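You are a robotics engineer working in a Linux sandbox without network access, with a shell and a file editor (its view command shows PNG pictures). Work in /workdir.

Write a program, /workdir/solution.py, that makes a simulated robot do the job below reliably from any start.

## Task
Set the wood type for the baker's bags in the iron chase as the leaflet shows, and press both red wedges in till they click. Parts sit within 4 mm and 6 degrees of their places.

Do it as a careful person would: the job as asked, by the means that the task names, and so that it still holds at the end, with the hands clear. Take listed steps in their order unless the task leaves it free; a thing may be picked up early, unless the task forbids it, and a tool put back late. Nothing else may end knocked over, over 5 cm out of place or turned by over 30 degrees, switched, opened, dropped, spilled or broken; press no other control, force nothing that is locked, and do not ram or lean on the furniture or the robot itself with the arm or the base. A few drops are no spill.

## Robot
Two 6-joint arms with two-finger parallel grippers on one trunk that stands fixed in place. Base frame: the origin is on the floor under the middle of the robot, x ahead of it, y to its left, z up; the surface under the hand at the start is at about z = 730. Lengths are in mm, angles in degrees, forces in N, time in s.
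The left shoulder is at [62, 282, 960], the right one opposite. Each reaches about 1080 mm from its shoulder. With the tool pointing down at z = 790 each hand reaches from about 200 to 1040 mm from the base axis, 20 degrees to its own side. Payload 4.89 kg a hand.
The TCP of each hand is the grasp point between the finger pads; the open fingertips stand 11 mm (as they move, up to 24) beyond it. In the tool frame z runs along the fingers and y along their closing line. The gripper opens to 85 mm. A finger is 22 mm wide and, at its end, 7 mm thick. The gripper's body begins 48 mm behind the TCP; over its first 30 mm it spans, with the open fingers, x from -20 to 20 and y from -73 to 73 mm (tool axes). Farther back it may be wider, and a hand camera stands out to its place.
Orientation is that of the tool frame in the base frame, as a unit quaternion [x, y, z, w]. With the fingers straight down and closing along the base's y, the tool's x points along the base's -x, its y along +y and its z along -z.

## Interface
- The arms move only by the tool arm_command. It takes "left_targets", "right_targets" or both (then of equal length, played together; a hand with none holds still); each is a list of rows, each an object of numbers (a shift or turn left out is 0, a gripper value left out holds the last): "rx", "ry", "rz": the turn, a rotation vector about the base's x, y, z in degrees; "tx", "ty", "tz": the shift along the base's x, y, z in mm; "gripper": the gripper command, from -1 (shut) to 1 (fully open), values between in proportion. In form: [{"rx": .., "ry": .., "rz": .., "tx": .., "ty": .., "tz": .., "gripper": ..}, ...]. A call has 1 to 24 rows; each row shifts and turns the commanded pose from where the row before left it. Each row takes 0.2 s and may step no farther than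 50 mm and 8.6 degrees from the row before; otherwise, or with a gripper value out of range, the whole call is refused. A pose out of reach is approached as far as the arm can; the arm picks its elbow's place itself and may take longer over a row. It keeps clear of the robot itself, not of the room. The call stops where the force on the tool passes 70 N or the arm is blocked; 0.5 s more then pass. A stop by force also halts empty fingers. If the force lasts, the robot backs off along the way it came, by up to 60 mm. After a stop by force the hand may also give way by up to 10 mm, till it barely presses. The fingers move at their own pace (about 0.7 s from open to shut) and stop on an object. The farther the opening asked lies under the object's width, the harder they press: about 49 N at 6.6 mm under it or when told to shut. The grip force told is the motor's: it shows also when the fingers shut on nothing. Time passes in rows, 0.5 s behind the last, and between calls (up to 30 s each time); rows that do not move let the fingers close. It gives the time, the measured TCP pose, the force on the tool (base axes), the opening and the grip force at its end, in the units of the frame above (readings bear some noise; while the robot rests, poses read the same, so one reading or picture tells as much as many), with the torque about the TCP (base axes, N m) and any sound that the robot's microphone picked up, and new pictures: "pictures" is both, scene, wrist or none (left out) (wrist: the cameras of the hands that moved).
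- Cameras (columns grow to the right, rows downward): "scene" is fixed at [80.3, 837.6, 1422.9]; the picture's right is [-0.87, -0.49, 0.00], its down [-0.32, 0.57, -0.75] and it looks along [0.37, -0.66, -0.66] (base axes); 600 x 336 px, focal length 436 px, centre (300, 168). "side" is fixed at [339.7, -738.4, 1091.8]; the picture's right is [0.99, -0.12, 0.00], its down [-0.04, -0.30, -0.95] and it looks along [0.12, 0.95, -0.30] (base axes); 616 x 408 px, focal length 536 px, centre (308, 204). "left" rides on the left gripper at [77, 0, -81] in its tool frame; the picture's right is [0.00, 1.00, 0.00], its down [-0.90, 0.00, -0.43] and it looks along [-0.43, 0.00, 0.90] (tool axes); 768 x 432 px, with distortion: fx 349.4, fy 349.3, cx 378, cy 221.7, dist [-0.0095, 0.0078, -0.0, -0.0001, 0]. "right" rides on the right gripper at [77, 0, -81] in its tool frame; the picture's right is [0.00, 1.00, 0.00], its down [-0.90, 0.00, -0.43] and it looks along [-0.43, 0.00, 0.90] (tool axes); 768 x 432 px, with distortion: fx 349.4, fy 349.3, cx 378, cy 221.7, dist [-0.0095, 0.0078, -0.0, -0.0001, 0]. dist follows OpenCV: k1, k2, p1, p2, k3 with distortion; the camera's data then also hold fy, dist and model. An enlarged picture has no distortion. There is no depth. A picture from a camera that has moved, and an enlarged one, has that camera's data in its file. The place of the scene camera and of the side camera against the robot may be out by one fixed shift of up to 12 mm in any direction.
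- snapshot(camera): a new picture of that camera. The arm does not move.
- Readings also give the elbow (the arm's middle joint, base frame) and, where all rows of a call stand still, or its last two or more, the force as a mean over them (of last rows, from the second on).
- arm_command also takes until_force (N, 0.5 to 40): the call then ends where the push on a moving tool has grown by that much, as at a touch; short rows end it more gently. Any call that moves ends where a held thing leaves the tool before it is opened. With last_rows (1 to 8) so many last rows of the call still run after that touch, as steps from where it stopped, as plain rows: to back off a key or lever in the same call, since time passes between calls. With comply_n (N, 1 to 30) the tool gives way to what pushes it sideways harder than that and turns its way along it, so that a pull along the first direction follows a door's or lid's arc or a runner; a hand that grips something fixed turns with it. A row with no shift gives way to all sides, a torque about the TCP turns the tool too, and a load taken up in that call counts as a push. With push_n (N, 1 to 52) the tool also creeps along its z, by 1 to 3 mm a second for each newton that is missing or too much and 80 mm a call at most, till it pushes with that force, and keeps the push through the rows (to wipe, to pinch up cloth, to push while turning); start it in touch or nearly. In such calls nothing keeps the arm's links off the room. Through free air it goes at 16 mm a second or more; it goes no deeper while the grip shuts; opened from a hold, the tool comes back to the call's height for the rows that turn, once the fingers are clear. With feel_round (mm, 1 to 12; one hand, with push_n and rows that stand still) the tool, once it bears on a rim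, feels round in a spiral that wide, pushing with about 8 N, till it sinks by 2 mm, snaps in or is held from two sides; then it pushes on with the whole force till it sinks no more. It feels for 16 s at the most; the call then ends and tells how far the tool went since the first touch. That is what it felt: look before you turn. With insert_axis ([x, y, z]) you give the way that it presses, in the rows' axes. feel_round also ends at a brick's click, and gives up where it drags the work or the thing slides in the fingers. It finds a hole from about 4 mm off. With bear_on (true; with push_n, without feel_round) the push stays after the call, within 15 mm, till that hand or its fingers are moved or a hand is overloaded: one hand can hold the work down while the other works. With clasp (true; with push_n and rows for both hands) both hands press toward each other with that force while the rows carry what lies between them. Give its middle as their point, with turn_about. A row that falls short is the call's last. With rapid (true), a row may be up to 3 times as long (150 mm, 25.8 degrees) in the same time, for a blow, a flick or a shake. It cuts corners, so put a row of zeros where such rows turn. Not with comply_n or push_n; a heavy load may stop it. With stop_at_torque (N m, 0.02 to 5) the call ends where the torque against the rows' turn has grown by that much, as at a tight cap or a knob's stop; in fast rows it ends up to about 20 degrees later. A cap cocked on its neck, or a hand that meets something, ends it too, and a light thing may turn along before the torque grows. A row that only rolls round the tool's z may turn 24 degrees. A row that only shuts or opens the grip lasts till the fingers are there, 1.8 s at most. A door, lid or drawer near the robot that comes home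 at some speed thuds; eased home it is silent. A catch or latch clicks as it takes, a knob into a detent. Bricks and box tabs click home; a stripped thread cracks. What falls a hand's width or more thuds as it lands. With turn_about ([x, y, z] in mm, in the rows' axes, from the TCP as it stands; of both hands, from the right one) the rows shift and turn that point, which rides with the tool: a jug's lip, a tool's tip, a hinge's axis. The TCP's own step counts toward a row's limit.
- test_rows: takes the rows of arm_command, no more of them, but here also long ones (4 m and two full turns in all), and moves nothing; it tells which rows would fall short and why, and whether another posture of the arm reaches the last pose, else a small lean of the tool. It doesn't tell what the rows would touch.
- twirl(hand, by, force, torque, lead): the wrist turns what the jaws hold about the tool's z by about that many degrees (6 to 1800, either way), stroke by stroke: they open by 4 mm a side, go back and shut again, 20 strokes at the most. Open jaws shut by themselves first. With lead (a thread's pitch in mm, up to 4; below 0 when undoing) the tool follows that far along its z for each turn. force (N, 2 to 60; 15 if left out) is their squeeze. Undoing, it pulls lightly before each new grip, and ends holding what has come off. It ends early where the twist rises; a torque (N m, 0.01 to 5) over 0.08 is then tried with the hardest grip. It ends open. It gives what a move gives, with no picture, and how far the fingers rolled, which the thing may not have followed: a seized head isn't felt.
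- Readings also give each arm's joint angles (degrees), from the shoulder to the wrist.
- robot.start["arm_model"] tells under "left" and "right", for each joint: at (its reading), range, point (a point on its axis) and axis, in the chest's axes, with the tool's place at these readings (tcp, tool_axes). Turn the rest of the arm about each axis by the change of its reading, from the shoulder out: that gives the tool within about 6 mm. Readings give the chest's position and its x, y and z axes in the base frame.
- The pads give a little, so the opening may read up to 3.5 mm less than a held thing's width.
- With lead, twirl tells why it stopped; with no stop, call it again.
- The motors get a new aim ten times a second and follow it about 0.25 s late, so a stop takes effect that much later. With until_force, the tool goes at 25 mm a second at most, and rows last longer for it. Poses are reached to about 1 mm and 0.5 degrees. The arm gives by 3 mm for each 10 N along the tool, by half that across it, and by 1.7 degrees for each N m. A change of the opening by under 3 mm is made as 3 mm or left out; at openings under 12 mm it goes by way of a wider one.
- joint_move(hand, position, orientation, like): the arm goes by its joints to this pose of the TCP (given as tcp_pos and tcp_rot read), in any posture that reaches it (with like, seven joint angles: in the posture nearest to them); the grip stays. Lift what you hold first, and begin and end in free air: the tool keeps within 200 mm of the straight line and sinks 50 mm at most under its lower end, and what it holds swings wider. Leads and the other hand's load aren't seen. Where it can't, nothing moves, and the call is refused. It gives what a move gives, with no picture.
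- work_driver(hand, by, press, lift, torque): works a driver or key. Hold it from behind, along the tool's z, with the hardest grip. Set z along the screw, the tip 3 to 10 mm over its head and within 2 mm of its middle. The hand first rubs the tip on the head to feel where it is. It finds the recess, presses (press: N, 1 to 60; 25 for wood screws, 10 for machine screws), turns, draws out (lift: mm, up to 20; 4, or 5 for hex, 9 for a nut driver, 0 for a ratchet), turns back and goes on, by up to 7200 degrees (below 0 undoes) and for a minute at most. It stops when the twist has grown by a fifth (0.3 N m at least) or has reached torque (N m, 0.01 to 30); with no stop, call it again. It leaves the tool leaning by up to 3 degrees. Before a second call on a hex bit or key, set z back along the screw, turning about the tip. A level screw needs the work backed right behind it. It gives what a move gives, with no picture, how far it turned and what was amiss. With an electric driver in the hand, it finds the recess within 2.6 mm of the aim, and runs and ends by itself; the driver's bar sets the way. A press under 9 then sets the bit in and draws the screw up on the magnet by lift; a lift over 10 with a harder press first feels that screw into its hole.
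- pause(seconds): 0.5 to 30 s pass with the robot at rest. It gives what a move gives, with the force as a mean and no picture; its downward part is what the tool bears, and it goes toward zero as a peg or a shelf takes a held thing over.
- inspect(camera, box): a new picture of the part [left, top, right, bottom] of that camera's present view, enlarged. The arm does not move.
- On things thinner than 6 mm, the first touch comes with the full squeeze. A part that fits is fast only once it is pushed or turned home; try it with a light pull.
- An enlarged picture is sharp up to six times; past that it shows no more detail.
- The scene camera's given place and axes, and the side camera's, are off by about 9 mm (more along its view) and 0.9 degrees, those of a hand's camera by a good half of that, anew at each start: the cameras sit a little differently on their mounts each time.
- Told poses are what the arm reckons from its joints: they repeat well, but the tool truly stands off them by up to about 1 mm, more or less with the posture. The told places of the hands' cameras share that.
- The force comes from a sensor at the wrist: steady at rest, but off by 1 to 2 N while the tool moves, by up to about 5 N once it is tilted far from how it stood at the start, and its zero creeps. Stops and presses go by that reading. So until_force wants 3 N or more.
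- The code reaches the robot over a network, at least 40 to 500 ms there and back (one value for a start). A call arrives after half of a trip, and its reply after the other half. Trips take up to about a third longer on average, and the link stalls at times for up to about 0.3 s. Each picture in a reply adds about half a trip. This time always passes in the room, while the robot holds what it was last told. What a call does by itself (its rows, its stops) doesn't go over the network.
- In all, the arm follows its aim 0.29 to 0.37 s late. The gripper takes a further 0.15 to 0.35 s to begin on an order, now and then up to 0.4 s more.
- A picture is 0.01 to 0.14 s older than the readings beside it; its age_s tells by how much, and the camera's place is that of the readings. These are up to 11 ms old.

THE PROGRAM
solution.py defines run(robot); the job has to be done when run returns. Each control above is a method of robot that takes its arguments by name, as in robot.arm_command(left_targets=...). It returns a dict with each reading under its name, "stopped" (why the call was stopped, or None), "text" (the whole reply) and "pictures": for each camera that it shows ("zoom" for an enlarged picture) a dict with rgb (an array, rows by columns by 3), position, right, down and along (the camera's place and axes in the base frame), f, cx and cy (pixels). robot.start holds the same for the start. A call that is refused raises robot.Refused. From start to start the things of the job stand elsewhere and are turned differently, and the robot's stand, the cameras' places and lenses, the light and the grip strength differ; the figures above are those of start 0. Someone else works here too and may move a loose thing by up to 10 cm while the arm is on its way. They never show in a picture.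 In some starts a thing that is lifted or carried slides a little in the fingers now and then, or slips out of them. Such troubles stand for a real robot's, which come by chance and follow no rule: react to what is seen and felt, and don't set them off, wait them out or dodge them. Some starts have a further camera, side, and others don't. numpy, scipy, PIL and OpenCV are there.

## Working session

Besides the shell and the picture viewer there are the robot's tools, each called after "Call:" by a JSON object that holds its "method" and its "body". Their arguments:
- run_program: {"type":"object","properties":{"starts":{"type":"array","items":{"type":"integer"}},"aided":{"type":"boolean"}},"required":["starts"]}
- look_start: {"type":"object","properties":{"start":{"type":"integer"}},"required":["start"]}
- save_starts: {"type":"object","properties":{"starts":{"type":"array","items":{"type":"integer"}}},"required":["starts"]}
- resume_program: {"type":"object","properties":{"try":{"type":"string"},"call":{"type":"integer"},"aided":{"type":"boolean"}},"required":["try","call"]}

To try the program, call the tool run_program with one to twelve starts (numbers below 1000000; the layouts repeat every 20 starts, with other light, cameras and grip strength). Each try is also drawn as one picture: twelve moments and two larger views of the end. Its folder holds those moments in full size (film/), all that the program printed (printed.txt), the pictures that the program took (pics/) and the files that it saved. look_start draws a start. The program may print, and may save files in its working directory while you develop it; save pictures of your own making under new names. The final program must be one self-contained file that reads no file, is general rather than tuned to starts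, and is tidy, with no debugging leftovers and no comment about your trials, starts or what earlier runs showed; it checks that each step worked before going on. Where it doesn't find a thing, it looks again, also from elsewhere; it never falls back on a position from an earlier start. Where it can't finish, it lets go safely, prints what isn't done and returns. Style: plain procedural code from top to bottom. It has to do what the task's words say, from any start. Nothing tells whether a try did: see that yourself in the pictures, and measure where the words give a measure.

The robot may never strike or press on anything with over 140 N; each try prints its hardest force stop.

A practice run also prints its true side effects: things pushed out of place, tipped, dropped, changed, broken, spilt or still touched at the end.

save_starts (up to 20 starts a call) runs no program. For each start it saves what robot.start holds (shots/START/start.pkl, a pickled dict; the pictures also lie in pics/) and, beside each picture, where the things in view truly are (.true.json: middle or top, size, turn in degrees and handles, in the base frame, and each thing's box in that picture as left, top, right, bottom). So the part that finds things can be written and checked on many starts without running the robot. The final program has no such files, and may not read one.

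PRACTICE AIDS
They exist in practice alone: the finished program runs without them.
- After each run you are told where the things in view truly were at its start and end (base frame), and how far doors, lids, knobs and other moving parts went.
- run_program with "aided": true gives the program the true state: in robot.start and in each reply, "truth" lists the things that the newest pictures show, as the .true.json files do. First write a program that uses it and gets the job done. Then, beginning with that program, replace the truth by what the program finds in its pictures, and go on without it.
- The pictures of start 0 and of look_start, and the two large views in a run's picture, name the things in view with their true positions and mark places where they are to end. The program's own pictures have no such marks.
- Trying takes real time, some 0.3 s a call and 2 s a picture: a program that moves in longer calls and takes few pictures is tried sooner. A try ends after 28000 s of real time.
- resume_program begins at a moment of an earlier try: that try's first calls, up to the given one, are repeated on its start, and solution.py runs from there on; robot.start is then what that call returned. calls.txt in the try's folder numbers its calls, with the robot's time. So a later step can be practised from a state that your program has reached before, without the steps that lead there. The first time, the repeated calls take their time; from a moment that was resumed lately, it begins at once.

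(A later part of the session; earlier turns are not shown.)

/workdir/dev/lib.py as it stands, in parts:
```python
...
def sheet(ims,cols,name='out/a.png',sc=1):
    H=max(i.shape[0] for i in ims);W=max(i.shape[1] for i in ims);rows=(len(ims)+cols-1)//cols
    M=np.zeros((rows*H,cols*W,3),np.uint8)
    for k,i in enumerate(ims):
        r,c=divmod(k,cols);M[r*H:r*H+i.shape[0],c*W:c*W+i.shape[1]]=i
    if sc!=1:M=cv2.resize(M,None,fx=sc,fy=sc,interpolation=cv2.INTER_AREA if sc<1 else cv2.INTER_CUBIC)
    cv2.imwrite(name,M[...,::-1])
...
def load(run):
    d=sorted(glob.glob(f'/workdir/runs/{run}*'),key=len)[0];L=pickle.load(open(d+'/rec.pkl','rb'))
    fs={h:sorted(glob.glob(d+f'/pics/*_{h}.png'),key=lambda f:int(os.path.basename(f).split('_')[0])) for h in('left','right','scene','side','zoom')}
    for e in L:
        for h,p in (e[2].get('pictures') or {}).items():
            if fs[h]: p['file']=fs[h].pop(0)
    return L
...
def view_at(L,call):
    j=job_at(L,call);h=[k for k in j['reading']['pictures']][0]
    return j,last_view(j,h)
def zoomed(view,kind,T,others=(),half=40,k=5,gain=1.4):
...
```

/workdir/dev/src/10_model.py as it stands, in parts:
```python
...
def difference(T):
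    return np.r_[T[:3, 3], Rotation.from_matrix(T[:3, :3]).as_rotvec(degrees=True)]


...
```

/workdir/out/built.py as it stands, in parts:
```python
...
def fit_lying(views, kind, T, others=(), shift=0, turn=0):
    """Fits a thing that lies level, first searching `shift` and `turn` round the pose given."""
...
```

Call:
{"method": "run_program", "body": {"starts": [4,5,6,7]}}

```text
start 4: the program ran to its end; ended at 3308 s after 1109 calls; force stops 0; side effects: none; picture: runs/013_start4/film.png
truly, at the start (base frame, mm): iron chase middle [730.0, -69.0, 742.0], turned 90.0 degrees; letter f block middle [553.0, 142.0, 742.0], turned -66.0 degrees; letter r block middle [631.0, 299.0, 742.0], turned -50.0 degrees; letter e block middle [764.0, -466.0, 742.0], turned -30.0 degrees; letter s block middle [904.0, -140.0, 742.0], turned -83.0 degrees; letter h block middle [502.0, -190.0, 742.0], turned 24.0 degrees; spacer strip middle [768.0, 133.0, 737.0], turned -82.0 degrees; letter b block middle [828.0, 78.0, 742.0], turned 47.0 degrees; letter r block middle [698.0, 298.0, 742.0], turned 33.0 degrees; letter e block middle [714.0, 168.0, 742.0], turned 170.0 degrees; letter a block middle [778.0, -359.0, 742.0], turned 63.0 degrees; letter d block middle [587.0, -92.0, 742.0], turned -19.0 degrees; spacer strip middle [752.0, -290.0, 737.0], turned 21.0 degrees; locking wedge middle [566.0, 66.0, 737.0], turned -103.0 degrees; locking wedge middle [579.0, -158.0, 737.0], turned -94.0 degrees; letter p block middle [640.0, -205.0, 742.0], turned -94.0 degrees
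truly, at the end (base frame, mm): iron chase middle [739.0, -69.0, 742.0], turned 90.0 degrees; letter f block middle [697.0, -12.0, 754.0], turned 90.0 degrees; letter r block middle [697.0, -39.0, 754.0], turned 90.0 degrees; letter e block middle [755.0, -67.0, 754.0], turned 90.0 degrees; letter s block middle [697.0, -92.0, 754.0], turned 90.0 degrees; letter h block middle [697.0, -121.0, 754.0], turned -90.0 degrees; spacer strip middle [726.0, -69.0, 749.0], turned 90.0 degrees; letter b block middle [754.0, -13.0, 754.0], turned 90.0 degrees; letter r block middle [754.0, -40.0, 754.0], turned 90.0 degrees; letter e block middle [697.0, -65.0, 754.0], turned 90.0 degrees; letter a block middle [754.0, -94.0, 754.0], turned 90.0 degrees; letter d block middle [754.0, -122.0, 754.0], turned 90.0 degrees; spacer strip middle [783.0, -70.0, 749.0], turned -90.0 degrees; locking wedge middle [798.0, -34.0, 753.0], turned 90.0 degrees; locking wedge middle [798.0, -104.0, 753.0], turned -89.0 degrees; letter p block middle [640.0, -205.0, 742.0], turned -94.0 degrees
Trying again: test drop.
Trying again: test drop.
Trying again: test drop.
Trying again: test drop.
Trying again: test drop.
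Trying again: test drop.
Trying again: test drop.
Trying again: test drop.
Trying again: the fingers missed the letter R.
Trying again: test drop.
Trying again: test drop.
Trying again: test drop.
Trying again: test drop.
Trying again: the strip does not seem to sit in its place.
Trying again: test drop.
Trying again: test drop.
FRESH BREAD is set, and both wedges have clicked in.

start 5: the program ran to its end; ended at 2305 s after 570 calls; force stops 0; side effects: none; picture: runs/013_start5/film.png
truly, at the start (base frame, mm): iron chase middle [595.0, 27.0, 742.0], turned 4.0 degrees; letter f block middle [529.0, 212.0, 742.0], turned 148.0 degrees; letter r block middle [607.0, 275.0, 742.0], turned 72.0 degrees; letter e block middle [573.0, -341.0, 742.0], turned -110.0 degrees; letter s block middle [353.0, -141.0, 742.0], turned -118.0 degrees; letter h block middle [733.0, -32.0, 742.0], turned 165.0 degrees; spacer strip middle [770.0, 306.0, 737.0], turned -110.0 degrees; letter b block middle [618.0, 169.0, 742.0], turned 71.0 degrees; letter r block middle [557.0, 466.0, 742.0], turned -94.0 degrees; letter e block middle [757.0, 129.0, 742.0], turned 5.0 degrees; letter a block middle [484.0, -210.0, 742.0], turned 115.0 degrees; letter d block middle [543.0, 346.0, 742.0], turned -69.0 degrees; spacer strip middle [671.0, -285.0, 737.0], turned -88.0 degrees; locking wedge middle [653.0, 420.0, 737.0], turned 102.0 degrees; locking wedge middle [778.0, -178.0, 737.0], turned -14.0 degrees; letter p block middle [540.0, -105.0, 742.0], turned -94.0 degrees
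truly, at the end (base frame, mm): iron chase middle [597.0, 16.0, 742.0], turned 5.0 degrees; letter f block middle [650.0, 62.0, 754.0], turned 5.0 degrees; letter r block middle [558.0, 168.0, 751.0], turned -36.0 degrees; letter e block middle [573.0, -341.0, 742.0], turned -110.0 degrees; letter s block middle [571.0, 56.0, 754.0], turned 5.0 degrees; letter h block middle [542.0, 54.0, 754.0], turned -175.0 degrees; spacer strip middle [770.0, 306.0, 737.0], turned -110.0 degrees; letter b block middle [618.0, 169.0, 742.0], turned 72.0 degrees; letter r block middle [624.0, 60.0, 754.0], turned 5.0 degrees; letter e block middle [597.0, 58.0, 754.0], turned 5.0 degrees; letter a block middle [484.0, -210.0, 742.0], turned 115.0 degrees; letter d block middle [543.0, 346.0, 742.0], turned -69.0 degrees; spacer strip middle [596.0, 25.0, 749.0], turned 4.0 degrees; locking wedge middle [653.0, 420.0, 737.0], turned 102.0 degrees; locking wedge middle [778.0, -178.0, 737.0], turned -14.0 degrees
Trying again: test drop.
Trying again: test drop.
Trying again: the letter R slipped out of the fingers.
Trying again: the letter R is no longer where it was.
Trying again: test drop.
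Trying again: test drop.
Trying again: test drop.
Trying again: test drop.
Trying again: the strip lies where I cannot take it.
Trying again: the strip lies where I cannot take it.
Trying again: the strip lies where I cannot take it.
Trying again: the strip lies where I cannot take it.
Trying again: the strip lies where I cannot take it.
Trying again: the strip lies where I cannot take it.
Trying again: the strip lies where I cannot take it.
Trying again: the strip lies where I cannot take it.
Trying again: the strip lies where I cannot take it.
Trying again: the strip lies where I cannot take it.
Trying again: the strip lies where I cannot take it.
Trying again: the strip lies where I cannot take it.
Trying again: the strip lies where I cannot take it.
Trying again: the strip lies where I cannot take it.
Trying again: the strip lies where I cannot take it.
Trying again: the strip lies where I cannot take it.
Trying again: the strip lies where I cannot take it.
Trying again: the strip lies where I cannot take it.
Trying again: the strip lies where I cannot take it.
Trying again: the strip lies where I cannot take it.
Trying again: the strip lies where I cannot take it.
Trying again: the strip lies where I cannot take it.
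Trying again: the strip lies where I cannot take it.
Trying again: the strip lies where I cannot take it.
Trying again: the strip lies where I cannot take it.
Trying again: the strip lies where I cannot take it.
Trying again: the strip lies where I cannot take it.
Trying again: the strip lies where I cannot take it.
Trying again: the strip lies where I cannot take it.
Trying again: the strip lies where I cannot take it.
Giving up: the same step keeps going wrong.
Not done: the strip (part 6) is not set; the letter B (part 7) is not set; the letter R (part 8) is not set; the letter E (part 9) is not set; the letter A (part 10) is not set; the letter D (part 11) is not set; the strip (part 12) is not set; the wedge (part 13) is not set; the wedge (part 14) is not set; wedge 1 has not clicked in; wedge 2 has not clicked in.

start 6: the program ran to its end; ended at 2764 s after 1034 calls; force stops 0; side effects: none; picture: runs/013_start6/film.png
truly, at the start (base frame, mm): iron chase middle [707.0, -106.0, 742.0], turned -161.0 degrees; letter f block middle [563.0, -53.0, 742.0], turned -179.0 degrees; letter r block middle [565.0, 269.0, 742.0], turned -114.0 degrees; letter e block middle [556.0, -133.0, 742.0], turned -25.0 degrees; letter s block middle [523.0, -477.0, 742.0], turned 87.0 degrees; letter h block middle [675.0, -522.0, 742.0], turned 31.0 degrees; spacer strip middle [729.0, 206.0, 737.0], turned -6.0 degrees; letter b block middle [507.0, 81.0, 742.0], turned 12.0 degrees; letter r block middle [601.0, 175.0, 742.0], turned 105.0 degrees; letter e block middle [447.0, 255.0, 742.0], turned 73.0 degrees; letter a block middle [755.0, -335.0, 742.0], turned 90.0 degrees; letter d block middle [602.0, 95.0, 742.0], turned 178.0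 degrees; spacer strip middle [617.0, -406.0, 737.0], turned 162.0 degrees; locking wedge middle [709.0, 288.0, 737.0], turned -42.0 degrees; locking wedge middle [438.0, -240.0, 737.0], turned 54.0 degrees; letter p block middle [540.0, -255.0, 742.0], turned -94.0 degrees
truly, at the end (base frame, mm): iron chase middle [705.0, -100.0, 742.0], turned -161.0 degrees; letter f block middle [665.0, -159.0, 754.0], turned -161.0 degrees; letter r block middle [673.0, -96.0, 754.0], turned -161.0 degrees; letter e block middle [715.0, -141.0, 754.0], turned -161.0 degrees; letter s block middle [740.0, -132.0, 754.0], turned -161.0 degrees; letter h block middle [768.0, -123.0, 754.0], turned -161.0 degrees; spacer strip middle [709.0, -113.0, 749.0], turned 19.0 degrees; letter b block middle [647.0, -105.0, 754.0], turned -161.0 degrees; letter r block middle [690.0, -150.0, 754.0], turned -161.0 degrees; letter e block middle [698.0, -87.0, 754.0], turned -161.0 degrees; letter a block middle [723.0, -78.0, 754.0], turned -161.0 degrees; letter d block middle [750.0, -69.0, 754.0], turned -161.0 degrees; spacer strip middle [691.0, -59.0, 749.0], turned 19.0 degrees; locking wedge middle [718.0, -33.0, 753.0], turned -161.0 degrees; locking wedge middle [652.0, -56.0, 753.0], turned -161.0 degrees; letter p block middle [540.0, -255.0, 742.0], turned -94.0 degrees
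Trying again: test drop.
Trying again: test drop.
Trying again: test drop.
Trying again: test drop.
Trying again: test drop.
Trying again: test drop.
Trying again: test drop.
Trying again: test drop.
Trying again: test drop.
Trying again: test drop.
Trying again: the letter A is no longer where it was.
Trying again: the letter A is no longer where it was.
Trying again: the letter A is no longer where it was.
Trying again: the letter A is no longer where it was.
Trying again: the letter A is no longer where it was.
Trying again: test drop.
Trying again: test drop.
Trying again: test drop.
FRESH BREAD is set, and both wedges have clicked in.

start 7: the program ran to its end; ended at 3956 s after 1228 calls; force stops 0; side effects: none; picture: runs/013_start7/film.png
truly, at the start (base frame, mm): iron chase middle [587.0, 21.0, 742.0], turned 10.0 degrees; letter f block middle [652.0, 194.0, 742.0], turned -14.0 degrees; letter r block middle [800.0, 191.0, 742.0], turned 46.0 degrees; letter e block middle [647.0, -388.0, 742.0], turned 151.0 degrees; letter s block middle [507.0, -259.0, 742.0], turned -29.0 degrees; letter h block middle [816.0, -221.0, 742.0], turned 126.0 degrees; spacer strip middle [635.0, 320.0, 737.0], turned 2.0 degrees; letter b block middle [817.0, 26.0, 742.0], turned 154.0 degrees; letter r block middle [774.0, -61.0, 742.0], turned -42.0 degrees; letter e block middle [708.0, 418.0, 742.0], turned -139.0 degrees; letter a block middle [764.0, -301.0, 742.0], turned -178.0 degrees; letter d block middle [736.0, 60.0, 742.0], turned -124.0 degrees; spacer strip middle [710.0, -265.0, 737.0], turned -90.0 degrees; locking wedge middle [756.0, 318.0, 737.0], turned 178.0 degrees; locking wedge middle [559.0, -247.0, 737.0],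 turned -90.0 degrees; letter n block middle [668.0, -155.0, 742.0], turned -88.0 degrees
truly, at the end (base frame, mm): iron chase middle [589.0, 14.0, 742.0], turned 10.0 degrees; letter f block middle [638.0, 65.0, 754.0], turned 10.0 degrees; letter r block middle [620.0, 4.0, 754.0], turned 10.0 degrees; letter e block middle [586.0, 56.0, 754.0], turned 10.0 degrees; letter s block middle [560.0, 52.0, 754.0], turned -170.0 degrees; letter h block middle [531.0, 47.0, 754.0], turned 10.0 degrees; spacer strip middle [596.0, -29.0, 749.0], turned -171.0 degrees; letter b block middle [647.0, 9.0, 754.0], turned 10.0 degrees; letter r block middle [612.0, 61.0, 754.0], turned 10.0 degrees; letter e block middle [593.0, 0.0, 754.0], turned 10.0 degrees; letter a block middle [567.0, -5.0, 754.0], turned 10.0 degrees; letter d block middle [539.0, -9.0, 754.0], turned 10.0 degrees; spacer strip middle [587.0, 28.0, 749.0], turned 10.0 degrees; locking wedge middle [756.0, 318.0, 737.0], turned 178.0 degrees; locking wedge middle [559.0, -247.0, 737.0], turned -90.0 degrees; letter p block middle [589.0, -156.0, 742.0], turned -94.0 degrees
Trying again: test drop.
Trying again: test drop.
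Trying again: test drop.
Trying again: test drop.
Trying again: test drop.
Trying again: test drop.
Trying again: test drop.
Trying again: test drop.
Trying again: test drop.
Trying again: test drop.
Trying again: test drop.
Trying again: test drop.
Trying again: the strip does not seem to sit in its place.
Giving up: the same step keeps going wrong.
Not done: the strip (part 12) is not set; the wedge (part 13) is not set; the wedge (part 14) is not set; wedge 1 has not clicked in; wedge 2 has not clicked in.
```

```bash
cd /workdir; grep -h SHOVE runs/013*/trace.txt; tail -1 runs/013*/trace.txt | grep real; for s in 4 5 6 7; do echo == $s; grep -E "TESTDROP|stray|pinpoint|LOST|MISHAP [^t]|MISHAP the [^s]|error strip" runs/013_start$s/trace.txt | head -48 | sed -E 's/ +/ /g; s/\.([0-9])[0-9]([] ])/.\1\2/g' | cut -c1-150 | grep -v "stray .* 125 0\.[3-9]" ; done
```

```text
[1105] SHOVE [   0.11   72.02   31.4    -0.35 -179.83   -1.53] [-20.6, -3.1, 7.8]
[566] SHOVE [   0.55   70.76   31.3    -0.2  -179.93   -1.81] [-4.9, 21.8, 10.3]
[1030] SHOVE [  -1.06   76.25   31.2  -178.74   -0.16   -0.15] [4.1, -25.4, 4.9]
[1224] SHOVE [   0.99   74.06   31.4    -0.32 -179.98   -1.81] [-6.9, 24.0, 12.0]
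== 4
[41] TESTDROP F 0 True [55.4 43.0 -1.4] [0. 0.]
[48] pinpoint F 0.5 [54.1 36.2 2.4 -3.5 6.2 1.5] edges [0.87, 0.8] [ 0.2 -0.2 -2.4 3.0 -5.7 -0.0]
[94] TESTDROP R 1 False [ -9.1 -19.3 -46.9] [-11.1 -1.9]
[101] pinpoint R 0.4 [ -8.9 -13.5 1.6 -4.0 -0.1 -42.3] edges [0.85, 0.8] [-0.7 1.3 -1.3 4.1 1.4 -0.3]
[147] TESTDROP E 2 False [45.4 36.8 -5.6] [0.7 6.1]
[154] pinpoint E 0.8 [ 53.3 -33.8 24.5 -175.2 -4.4 8.2] edges [0.83, 0.8] [-1.4 -1.4 1.5 -4.3 5.7 -0. ]
[258] TESTDROP S 3 False [ 84.5 -76.3 4.0] [3.3 2.9]
[262] stray S 125 0.0 [ 713.9 -124.5 781.2 -38.1 -98.9 77.3] from [-114.5 -158.4]
[262] stray S 170 0.7 [ 815.2 53.4 764.9 -139.2 -34.5 27.8] from [-8.7 30.5]
[265] pinpoint S 0.7 [ 123.3 -80.8 18.5 -122.2 69.3 -16.2] edges [0.77, 0.4] [-1.0 1.9 0.1 0.8 10.9 1.5]
[352] TESTDROP H 4 False [-81.1 -46.7 -6.0] [-2.6 -2.9]
[358] pinpoint H 0.6 [-82.0 -45.3 13.1 0.3 -0.2 168.1] edges [0.85, 0.8] [ 0.6 0.1 0.3 0.2 -0.1 -0.9]
[405] TESTDROP strip 5 True [-4.4 15.2 -1.5 ] [0. 0.]
[409] stray strip 125 1.0 [736.7 -73.9 749.3 -3. 4.4 79.1] from [21.8 -3.1]
[412] pinpoint strip 0.9 [ -5.0 -6.3 7.2 3.1 4.6 -11.4] edges [0.89, 0.9] [-0.6 -0.1 0.0 -6.2 0.9 -0.1]
[412] error strip [ -5.6 -19.9 7.4 -3. 6.1 -11.2]
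[457] pinpoint strip 0.9 [ -0.8 13.2 1.9 2.4 -2.7 -179.8] edges [0.76, 0.8] [-0.3 -0.6 0.7 -1.7 -2.2 -0.1]
[457] error strip [-0.5 0.4 2.6 -0.0 0.6 -0.0]
[469] TESTDROP B 6 True [ 47.7 -11.6 0.1 ] [0. 0.]
[476] pinpoint B 0.4 [ 50.8 -15.9 3. 6.7 -2.9 1.0] edges [0.9, 0.9] [-1.3 -2.3 -2.3 -6.5 3.2 1.0]
[522] TESTDROP R 7 True [ 24.9 -24.2 -0.8] [0. 0.]
[529] pinpoint R 0.5 [ 25.2 -24.6 2.0 -4.5 -1.9 -0.4] edges [0.92, 0.9] [-0.9 0.9 -1.8 4.2 2.2 -0.3]
[536] MISHAP the fingers missed the letter R
[541] pinpoint R 0.5 [ 25.9 -24.6 2.5 -5.2 -2.9 -0.9] edges [0.94, 0.9] [-1.4 1.4 -2.0 5.0 2.8 0.5]
[586] TESTDROP E 8 False [22.4 38.1 34.8] [ 9.7 24.0]
[594] pinpoint E 0.4 [31.6 33.8 26.4 -6.7 7.5 29.3 ] edges [0.94, 0.9] [ 1.8 1.1 -1.9 4.2 -9.0 2.0]
[638] TESTDROP A 9 True [-26.4 -8.0 -3.4] [0. 0.]
[644] pinpoint A 0.5 [-31.6 -8.2 9.2 26.5 -0.0 -6.1] edges [0.86, 0.8] [ 0.1 0.4 -0.4 -1.5 -1.5 -0.3]
[690] TESTDROP D 10 False [-8.3 36.0 16.9] [15.8 12.8 ]
[696] pinpoint D 0.5 [ -1.0 18.4 24.7 1.1 7.1 -160.2] edges [0.73, 0.7] [ 0.4 1.4 -0.6 4.7 -1.6 -1.7]
[746] TESTDROP strip 11 False [-79.9 -52.0 49.3 ] [-0.7 0.1]
[753] pinpoint strip 0.9 [-113.3 -28.1 -10.5 1.8 -0.1 84.3] edges [0.94, 0.9] [-0.1 -0.1 -0.8 -1.1 0.3 -0.0]
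[753] error strip [-113.2 15.1 -11.4 0.6 -0.6 84.2]
[788] pinpoint strip 0.9 [ -1.1 -43.5 1.3 11.6 0.0 0.5] edges [0.88, 0.8] [ 0.0 0.2 -0.1 -4.7 0.5 -0.1]
[788] error strip [-1.1 0.2 1.2 6.9 0.5 0.4]
[793] pinpoint strip 0.9 [ -1.6 -43.2 1.4 12.8 0.0 0.6] edges [0.92, 0.8] [ 0.5 -0.2 -0.0 -7.5 0.4 -0.2]
== 5
[51] TESTDROP F 0 False [ 36.2 81.2 -11.0] [25.7 1.7]
[54] stray F 125 -0.2 [ 579.3 13.8 773.0 -117.5 21.7 16.6] from [-147.6 -93.3 ]
[54] stray F 170 0.7 [688.4 167.9 744.7 -14.6 -93.3 -10.9] from [-49.0 53.9]
[122] TESTDROP R 1 True [27.2 37.5 1.4] [0. 0.]
[128] pinpoint R 0.4 [24.4 42.0 1.1 2.4 -1.1 -4.4 ] edges [0.94, 0.9] [-1.0 -1.0 -0.6 -2.1 0.7 0.3]
[133] LOST R [615.1 69.8 875.9] in chase [ 23.5 41.3 133.8 ] after 1.8 30.2 stopped in row 5 (left hand): the held thing left the tool; the commanded 
[134] MISHAP the letter R slipped out of the fingers
[139] pinpoint R 0.8 [ 13.8 -14.7 23.5 -177.6 27.8 5.3] edges [0.77, 0.8] [-1.5 0.2 0.2 1.6 4.6 -0.4 ]
[193] MISHAP the letter R is no longer where it was
[243] TESTDROP E 2 False [ 76.9 -81.2 -25.7] [ 0.9 20.1]
[246] stray E 125 0.0 [618.1 -99.4 778.0 -24.7 131.8 103.3] from [ -65.3 -121.0]
[246] stray E 170 0.4 [ 723.1 -141.9 758.6 -1.2 128.3 91.8] from [ 43.5 -164.1]
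[275] TESTDROP S 3 True [-21.5 38.1 0.6] [0. 0.]
[282] pinpoint S 0.6 [ -39.2 39.9 16.9 126.0 6.4 -114.6] edges [0.71, 0.7] [ 3.0 1.4 -0.7 3.6 -4.8 -4.3]
[354] TESTDROP H 4 False [ 29.9 -29.1 -69.7] [14.1 7.1]
[360] pinpoint H 0.3 [ 45.3 -19.5 2.3 1.0 -5.7 -75.1] edges [0.79, 0.7] [-1.1 -0.9 -1.5 -3.9 3.4 0.3]
[407] TESTDROP strip 5 True [1.5 6.5 0.5] [0. 0.]
[414] pinpoint strip 0.9 [ 0.1 8.7 2.5 -3.2 3.3 178.9] edges [0.89, 0.8] [ 1.0 -0.4 -0.6 -3.3 -1.7 0.1]
[414] error strip [-0.8 -4.3 1.8 1.1 -0.3 -0.8]
[419] pinpoint strip 0.9 [ -0.0 9.0 2.1 -2.7 2.4 178.8] edges [0.86, 0.8] [ 0.5 0.0 -0.6 -2.3 -1.6 0.2]
[419] error strip [-0.5 -4.5 1.5 0.8 -0.1 -0.8]
[424] pinpoint strip 0.9 [ -0.8 8.6 2.4 -3. 3.3 179.1] edges [0.87, 0.8] [-0.0 -0.4 -0.5 -3.0 -1.8 -0.0]
[424] error strip [-0.7 -4.4 1.9 0.9 -0.0 -0.8]
[429] pinpoint strip 0.9 [ 0.8 9.0 1.6 -2.0 2.8 178.7] edges [0.84, 0.8] [ 0.9 0.1 -0.6 -2.2 -1.6 0.4]
[429] error strip [-0.0 -4.5 1.0 0.4 0.3 -0.7]
[434] pinpoint strip 0.9 [-0.4 9.1 1.6 0.2 -1.4 -0.8] edges [0.88, 0.8] [-0.4 -0.1 -0.2 0.7 1.1 -0. ]
[434] error strip [-0.9 -4.5 1.3 1.0 -0.2 -0.8]
[439] pinpoint strip 0.9 [ 0.6 9.1 2.0 2.6 2.4 178.9] edges [0.84, 0.8] [ 0.9 0.1 -0.6 -2.6 1.6 0.2]
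[439] error strip [-0.2 -4.4 1.3 1.0 0.0 -0.8]
[444] pinpoint strip 0.9 [ -0.8 9. 1.8 -2.5 1.2 178.8] edges [0.87, 0.8] [ 0.0 0.1 -0.2 -1.4 -1.5 0.2]
[444] error strip [-0.8 -4.6 1.6 0.6 -0.1 -0.8]
[449] pinpoint strip 0.9 [-0.5 9.4 2.2 -1.1 -2.1 -1.4] edges [0.87, 0.8] [-0.3 -0.3 -0.4 1.9 1.9 0.5]
[449] error strip [-0.8 -4.4 1.8 0.8 -0.1 -0.8]
[454] pinpoint strip 0.9 [ 0.2 8.8 1.4 -1.8 1.6 179.1] edges [0.85, 0.8] [ 0.4 -0.1 -0.3 -2.0 -1.3 -0.0]
[454] error strip [-0.1 -4.5 1.1 0.9 0.1 -0.8]
== 6
[39] TESTDROP F 0 False [-53.1 -26.4 -5.4] [13.7 -2.9]
[45] pinpoint F 0.7 [ -7.0 -35.0 14.6 -22.5 -92.9 -18.8] edges [0.68, 0.6] [-1.3 -0.2 -2.2 -0.9 -1.8 -0.6 ]
[111] TESTDROP R 1 False [-48.8 -80.0 13.7] [-12.8 -8.5]
[118] pinpoint R 0.7 [ 14.3 -92.8 4.7 68.7 -77.8 63.7] edges [0.83, 0.8] [-2.4 0.4 0.3 -0.7 6.3 -1.6]
[184] TESTDROP E 2 False [ 61.3 38.7 -51.0] [ 16.7 -18.2]
[187] stray E 125 -0.0 [ 671.3 -155.2 785.6 68.7 65.2 84.1] from [-44.8 81.6]
[187] stray E 170 0.8 [ 745.2 -287.7 744.2 -84.8 -62.8 -80.9] from [ 21.1 -41.2]
[249] TESTDROP S 3 True [-18.5 47.4 1.9] [0. 0.]
[255] pinpoint S 0.6 [-43.5 35.8 17.0 -1.1 -95.6 5.1] edges [0.89, 0.8] [-3.0 0.1 -1.3 -0.6 5.4 -4.2]
[319] TESTDROP H 4 False [28.2 11.0 10.5] [-16.9 7.6]
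[325] pinpoint H 0.4 [ 48.2 -5.9 1.4 4.0 -2.9 -162.6] edges [0.88, 0.8] [ 1.1 0.3 -0.8 -2.7 -2.7 0.5]
[371] TESTDROP strip 5 True [-7.3 15.6 0.3] [0. 0.]
[378] pinpoint strip 0.9 [ -4.6 -13.2 8.3 -10.6 -2.3 -175.4] edges [0.99, 0.9] [ 0.3 -0.3 -0.5 -1.5 1.2 -0.2]
[378] error strip [ -5. -26.4 7.8 0.0 5.7 3.8]
[420] pinpoint strip 0.9 [ 0.4 14.6 1.5 1.9 7.6 -179.6] edges [0.84, 0.8] [-0.7 0.8 -0.2 4.6 -1.0 -0.1]
[420] error strip [ 1.1 0.2 1.2 0.2 -0.1 0.0]
[434] TESTDROP B 6 False [-33.3 66.1 -25.9] [-24.6 2.5]
[440] pinpoint B 0.7 [-24.5 86.3 4.4 -51.0 8.2 -10.5] edges [0.84, 0.3] [ 0.8 0.3 0.2 2.7 -3.3 -0.4]
[511] TESTDROP R 7 True [ 28.0 -14.2 1.0] [0. 0.]
[518] pinpoint R 0.5 [ 24.6 -15.7 2.1 2.5 5.7 -2.6] edges [0.95, 0.9] [ 1.3 -1.7 -1.7 -1.9 -5.9 1.8]
[573] TESTDROP E 8 True [ 0.9 -15.9 -0.7] [0. 0.]
[580] pinpoint E 0.5 [ -3.6 -18. 3.2 5.1 7.0 3.6] edges [0.96, 0.9] [ 1.2 -2.2 -2.1 -5.1 -6.6 1.5]
[632] TESTDROP A 9 False [-15.9 -30.6 -10.0] [-9.8 -3.4]
[638] pinpoint A 0.6 [ -21. -29.3 17.5 127.7 19.0 -116.9] edges [0.9, 0.9] [ 2.4 0.4 -1.0 1.2 -5.7 4.1 ]
[660] MISHAP the letter A is no longer where it was
[666] MISHAP the letter A is no longer where it was
[672] MISHAP the letter A is no longer where it was
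[678] MISHAP the letter A is no longer where it was
[684] MISHAP the letter A is no longer where it was
[757] TESTDROP strip 11 False [-38.9 15.2 -52.0] [-5.0 -2.6]
[763] pinpoint strip 0.8 [-34.8 15.5 23.8 -3.2 -1.7 127.5] edges [0.91, 0.9] [-0.5 -0.2 1.0 3.6 -1.6 -0.1 ]
[763] error strip [-34.3 58.6 24.9 -1.1 0.4 -52.5]
[805] pinpoint strip 0.9 [ 0.8 -42.7 1.6 4.4 1.0 -0.4] edges [0.91, 0.8] [-1.0 -0.7 -1.0 -3.1 -1.0 0.0]
[805] error strip [-0.2 0.1 0.5 1.2 -0.0 -0.3]
[854] TESTDROP wedge 12 True [ 32.2 -57.3 -1.2 ] [0. 0.]
[860] pinpoint wedge 0.5 [ 28.3 -57.6 17.1 -130.4 7.3 -120.7] edges [0.83, 0.8] [-1.3 1.0 0.3 1.9 3.5 -4.7]
[954] TESTDROP wedge 13 True [-29.8 -66.3 1.6] [0. 0.]
== 7
[41] TESTDROP F 0 False [-53.1 -18.9 6.0] [ 1.9 27.4]
[44] stray F 125 0.2 [536.9 8.9 742.5 1.0 4.0 24.4 ] from [ -7.4 -94.7]
[47] pinpoint F 0.4 [-51.5 -3.2 1.1 0.3 4.6 9.9] edges [0.81, 0.8] [ 0.6 -0.1 -0.1 -0.5 -4.5 0.9 ]
[95] TESTDROP R 1 True [22.2 52.6 -0.6] [0. 0.]
[101] pinpoint R 0.6 [25.4 52.1 9.3 27.7 -0.1 -0.1] edges [0.94, 0.9] [-0.5 -0.7 0.1 -3.5 -0.8 -1.3]
[147] TESTDROP E 2 False [ 77.2 -24.0 -6.3] [17.1 -0.9]
[151] stray E 125 -0.0 [638.3 48.6 783.2 -92.7 -4.9 6.3] from [-99.7 54.2]
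[151] stray E 170 0.7 [777.8 -3.5 745.9 -60.4 -85.4 -48.2 ] from [37.1 1.2]
[154] pinpoint E 0.7 [183.9 -58. 4.1 -63.5 -82.1 -59.6] edges [0.74, 0.7] [-2.6 -0.3 0.4 -0.0 7.2 3.5]
[221] TESTDROP S 3 False [ 49.0 8.3 -22.1 ] [-19.0 21.9]
[230] pinpoint S 0.8 [ 42.9 -38.5 24.8 -166.5 45.3 -1.6] edges [0.69, 0.6] [-0.9 -1.1 1.4 -6.4 2.3 0.1]
[319] TESTDROP H 4 True [-52.4 46.6 1.8] [0. 0.]
[326] pinpoint H 0.6 [-55.7 45.5 13.7 23.0 27.3 -3.5] edges [0.85, 0.8] [-0.4 -0.1 0.6 -4.5 -2.2 -1.1]
[374] TESTDROP strip 5 False [ 72.4 -80.1 34.2] [-21.9 6.4]
[377] stray strip 125 1.0 [669.6 -55.8 748.8 7.1 -15.3 56.0] from [ 81.6 -39.9]
[380] pinpoint strip 0.9 [ 66.3 -88.7 8.1 17.3 -10.5 47.9] edges [0.98, 0.9] [-0.1 -0.3 -0.1 -1.6 0.2 -0.1]
[380] error strip [ 66.4 -102.5 7.9 15.7 -10.9 47.6]
[424] pinpoint strip 0.9 [ 0.9 13.8 0.9 1.4 4.3 -179.5] edges [0.91, 0.9] [ 0.4 -0.2 0.3 0.8 -1.4 -0.5 ]
[424] error strip [ 0.4 0.5 1.2 1.8 0.5 -0.0]
[434] TESTDROP B 6 True [ 58.7 -14.9 0.2] [0. 0.]
[437] stray B 125 0.2 [642.1 10.9 756.7 11.4 -93.5 6.8] from [-16.5 -8.5]
[440] pinpoint B 0.6 [ 51.1 -19.3 16.9 -3.8 -93.2 7.8] edges [0.65, 0.7] [-3.3 -0.9 -0.2 -2.1 4.4 -7.8]
[521] TESTDROP R 7 False [ -6.8 -70.3 38.5] [ 14.1 -22.9]
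[613] TESTDROP E 8 False [ 32.6 -55.5 -3.8] [ 6.2 -11.6]
[617] stray E 125 0.0 [618.3 56.2 787.7 74.9 56.1 101.1] from [-23.4 131.9]
[617] stray E 170 0.8 [ 626.9 -116.3 744.9 119.6 -19.7 111.1] from [-15.2 -46.4]
[620] pinpoint E 0.8 [ 15.7 -142.2 3.4 114.1 -36.4 106.2 ] edges [0.71, 0.7] [-1.6 0.3 -0.6 1.2 4.8 -2.7]
[683] TESTDROP A 9 False [-48.0 -71.6 -9.4] [-18.5 -2.7 ]
[690] pinpoint A 0.5 [-62.8 -69.0 13.6 5.1 -0.7 -10.7] edges [0.88, 0.8] [-0.1 -1.4 -0.1 -5.3 -0.0 0.3]
[736] TESTDROP D 10 True [-58.3 -7.6 -2.4] [0. 0.]
[744] pinpoint D 0.6 [-57.1 -9.9 13.7 41.7 -32.2 171.4] edges [0.67, 0.4] [-0.2 -0.1 1.6 1.6 4.7 -2.4]
[808] TESTDROP strip 11 False [58.0 17.0 3.9] [16.2 -3.2]
[815] pinpoint strip 0.8 [86.2 27.6 15. -4.5 23.6 -7.0] edges [0.91, 0.7] [ 0.4 0.5 0.6 4.1 -0.5 0.0]
[815] error strip [86.9 71.7 15.3 -0.5 22.8 -7.8]
[855] pinpoint strip 0.9 [ 0.1 -43.9 1.7 2.5 0.3 179.5] edges [0.91, 0.9] [ 0.1 -0.0 -1.8 -3.6 1.7 0.1]
[855] error strip [-0.0 -0.4 -0.0 3.4 -0.1 -0.3]
[860] pinpoint strip 0.9 [ -0.4 -43.9 1.7 2.3 1.2 179.6] edges [0.9, 0.9] [-0.9 -0.1 -2.1 -3.9 1.6 0.0]
[860] error strip [ 0.3 -0.3 -0.4 3.2 -0.1 -0.3]
[874] pinpoint strip 0.9 [ 0.1 -44.2 1.8 2.3 2.6 179.4] edges [0.93, 0.9] [-0.0 -0.5 -1.7 -5.2 1.7 0.2]tail: option used in invalid context -- 1
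```

```bash
cd /workdir && f(){ awk -F'[][]' -v a=$2 -v b=$3 '($2>=a && $2<=b)' runs/$1/trace.txt | grep -v "\] set\|\] chase" | sed -E 's/ +/ /g' | cut -c1-190; }; f 013_start6 639 725; echo; f 013_start5 140 215; echo; f 013_start4 529 548; tail -qn1 runs/013*/trace.txt;  grep -h "strip at\|\] slide (1, 0, 0)" runs/013_start4/trace.txt | tail -3; python - <<'E'
import sys,re; sys.path.insert(0,'dev')
from lib import *
ims=[]
for run,c,k in (('013_start6',660,'A'),('013_start5',193,'R')):
    L=load(run);j,v=view_at(L,c)
    T=[t['pose'] for t in j['things'] if t['odds'].get(k)==0.1][0]
    T2,q=fit_lying([v],k,T,(),4,6);print(q,difference(inv(T)@T2))
    ims+=[zoomed(v,k,T,half=90,k=2,gain=1.8),zoomed(v,k,T2,half=90,k=2,gain=1.8)]
sheet(ims,4)
E
```

```text
[642] gripped 42.00 42.00 57.10 [-0.66 -0.6 -0.4 0.03 -0.08 -0.24]
[645] in hand 0.98 [-0.04 0. 0.54 -0. 0.22 0.02]
[648] down [-0.42 0.41 -0.41 -0.11 -0. 0.25]
[657] examine A [(0.77, 0), (0.73, 0), (0.82, 0), (0.58, 0), (0.62, 0), (0.8, 0), (0.57, 0), (0.62, 0)] [523.5 14.8 744.15 24.47 -87.56 24.47]
[660] take A left 0.54 [-0.02 -0. -0.61 -0.48 -0. 0. ]
[660] MISHAP the letter A is no longer where it was
[663] examine A [(0.8, 0), (0.73, 0), (0.85, 0), (0.85, 0), (0.56, 0), (0.59, 0), (0.55, 0), (0.52, 0)] [523.54 14.87 744.15 24.81 -87.5 24.81]
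[666] take A left 0.53 [-0.02 -0.05 -0.7 -1.05 0. 0. ]
[666] MISHAP the letter A is no longer where it was
[669] examine A [(0.86, 0), (0.81, 0), (0.75, 0), (0.84, 0), (0.6, 0), (0.56, 0), (0.51, 0), (0.53, 0)] [523.58 14.56 744.15 23.79 -87.7 23.79]
[672] take A left 0.51 [-0.01 0.14 -0.93 0.39 -0. 0. ]
[672] MISHAP the letter A is no longer where it was
[675] examine A [(0.78, 0), (0.79, 0), (0.71, 0), (0.76, 0), (0.53, 0), (0.58, 0), (0.48, 0), (0.54, 0)] [523.48 14.74 744.15 24.25 -87.61 24.25]
[678] take A left 0.53 [-0.01 -0.17 -0.82 -0.03 -0. 0. ]
[678] MISHAP the letter A is no longer where it was
[681] examine A [(0.81, 0), (0.85, 0), (0.74, 0), (0.82, 0), (0.54, 0), (0.58, 0), (0.53, 0), (0.49, 0)] [523.69 14.61 744.15 23.73 -87.71 23.73]
[684] take A left 0.54 [ 0. 0.19 -1.11 0.63 -0. 0. ]
[684] MISHAP the letter A is no longer where it was
[687] examine A [(0.81, 0), (0.79, 0), (0.75, 0), (0.78, 0), (0.57, 0), (0.58, 0), (0.52, 0), (0.5, 0)] [ 505.99 4.42 744.15 -109.78 -30.45 -109.78]
[690] take A left 0.96 [ 0.02 0.23 -0.28 -0.17 0. 0. ]
[693] gripped 42.00 42.00 56.80 [-0.63 -0.95 0. 0.15 -0.11 0.2 ]
[698] in hand 1.00 [ 0.48 0. -0.48 0. -0.01 -0.01]
[701] down [ 0.09 0.13 -0.52 -0.1 0.2 -0.24]
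[708] examine A read A 0.90 0.99 [ 483.82 -86.14 730.01 0. 0. -149.09]
[710] take A right 0.97 [-0.24 0.18 0.01 -0. 0. -0.02]
[713] gripped 42.00 42.00 56.10 [ 0.54 -0.29 -0.18 -0.11 -0.03 -0.21]
[716] in hand 0.90 [ 0.35 -0.11 -0.55 -0. -0.03 0.01]
[718] lower [-28.28 -18.38] 3.87 -> [-28.09 -18.56 4.37 0.02 0.11 -0.08] None
[719] slide (0, 1, 0) True [-27.95 -14.73 39. ] [-0.1, 1.4, 0.8]
[721] slide (1, 0, 0) True [-23.87 -15.2 39.1 ] [1.8, 0.3, 1.0]
[725] confirm A 1.00
[725] error A [-0.67 -0.24 0.09 -0.01 -0. -0.43]

[143] gripped 28.10 28.00 38.70 [ 1.15 -0.4 -0.96 0.23 -0.22 0.08]
[146] in hand 0.92 [ 0.92 -0.08 -1.01 0. -0.31 -0.02]
[149] down [ 0.57 -0.17 -1.98 0.08 -0.18 0.05]
[156] examine R [(0.75, -1), (0.75, -1), (0.73, -1), (0.73, -1), (0.27, 0), (0.23, 0), (0.21, 0), (0.22, 0)] [420.01 9.78 753.09 -73.85 164.16 0. ]
[158] take R left 0.89 [-0.69 -0.07 -0. 0. -0. 0.45]
[161] gripped 42.10 42.00 38.80 [-0.43 -0.4 1. -0.36 -0.03 -0.16]
[164] in hand 0.89 [ 0.63 -0.06 -0.85 0. -0.15 -0.03]
[167] down [-0.49 -0.44 -1.25 0.03 0.11 0.23]
[171] examine R [(0.81, -1), (0.81, -1), (0.81, -1), (0.81, -1), (0.53, 0), (0.33, 0), (0.51, 0), (0.28, 0)] [484.67 169.07 753.09 17.48 179.15 0. ]
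[174] take R left 0.98 [-0.21 0.96 -0. -0. -0. 0.24]
[177] gripped 28.10 28.00 38.80 [-0.12 -0.47 0.21 0.11 0.04 0.01]
[182] in hand 0.98 [ 0.46 -0.08 -1.01 0. -0.11 -0.02]
[185] down [ 0.72 -0.14 -0.01 0.15 0.05 0.01]
[190] examine R [(0.84, 0), (0.75, 0), (0.8, 0), (0.84, 0), (0.85, 0), (0.75, 0), (0.83, 0), (0.47, 0)] [418.46 -0.07 751.1 10.12 122.34 122.34]
[193] take R left 0.59 [ 0.06 0. -0.24 0. -0.38 0. ]
[193] MISHAP the letter R is no longer where it was
[196] examine R [(0.77, 0), (0.83, 0), (0.84, 0), (0.83, 0), (0.86, 0), (0.7, 0), (0.85, 0), (0.89, 0)] [418.16 -0.12 751.1 11.55 121.58 121.58]
[200] take R right 0.91 [ 0.19 -0. 0.15 -0. -0.81 -0. ]
[203] gripped 28.10 28.00 38.80 [-0.48 0.03 -0.67 0.07 -0.09 -0.06]
[206] in hand 0.82 [-0.44 0.14 0.12 -0. -0.18 0.01]
[209] down [-0.21 0.19 0.12 0.06 0.32 0.23]

[529] pinpoint R 0.54 [ 25.21 -24.67 2.01 -4.5 -1.92 -0.45] edges [0.92, 0.92] [-0.94 0.9 -1.8 4.29 2.22 -0.35]
[529] error R [-4.77 -8.91 0.11 -0.19 0.27 -0.82]
[533] gripped 36.50 42.00 55.10 [ 0.27 0.6 -1.43 0.13 0.16 -0.07]
[536] MISHAP the fingers missed the letter R
[538] stray R 125 0.58 [754.05 -44.2 744.87 -6.03 -4.7 89.71] from [-1.31 -0.2 ]
[541] pinpoint R 0.54 [ 25.93 -24.67 2.52 -5.27 -2.99 -0.95] edges [0.94, 0.94] [-1.42 1.41 -2.09 5.09 2.88 0.56]
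[541] error R [-4.46 -8.44 0.23 -0.17 -0.13 -0.38]
[546] gripped 41.90 42.00 55.80 [ 0.6 0.15 1.36 0.09 -0.08 0.12]
real 2807 cpu 553
real 2292 cpu 756
real 2325 cpu 306
real 3465 cpu 798
[731] slide (1, 0, 0) True [-52.07 -15.28  38.2 ] [1.2, -2.2, 0.4]
[781] slide (1, 0, 0) True [ -1.55 -44.76  49.9 ] [1.1, -1.6, 0.4]
[782] strip at [  0.24 -44.63  16.26   0.35   5.78   0.06]
0.5384580949888443 [-0.02 -0.   -0.61 -0.48 -0.    0.  ]
0.594035318811553 [ 0.06  0.   -0.24  0.   -0.38  0.  ]
```

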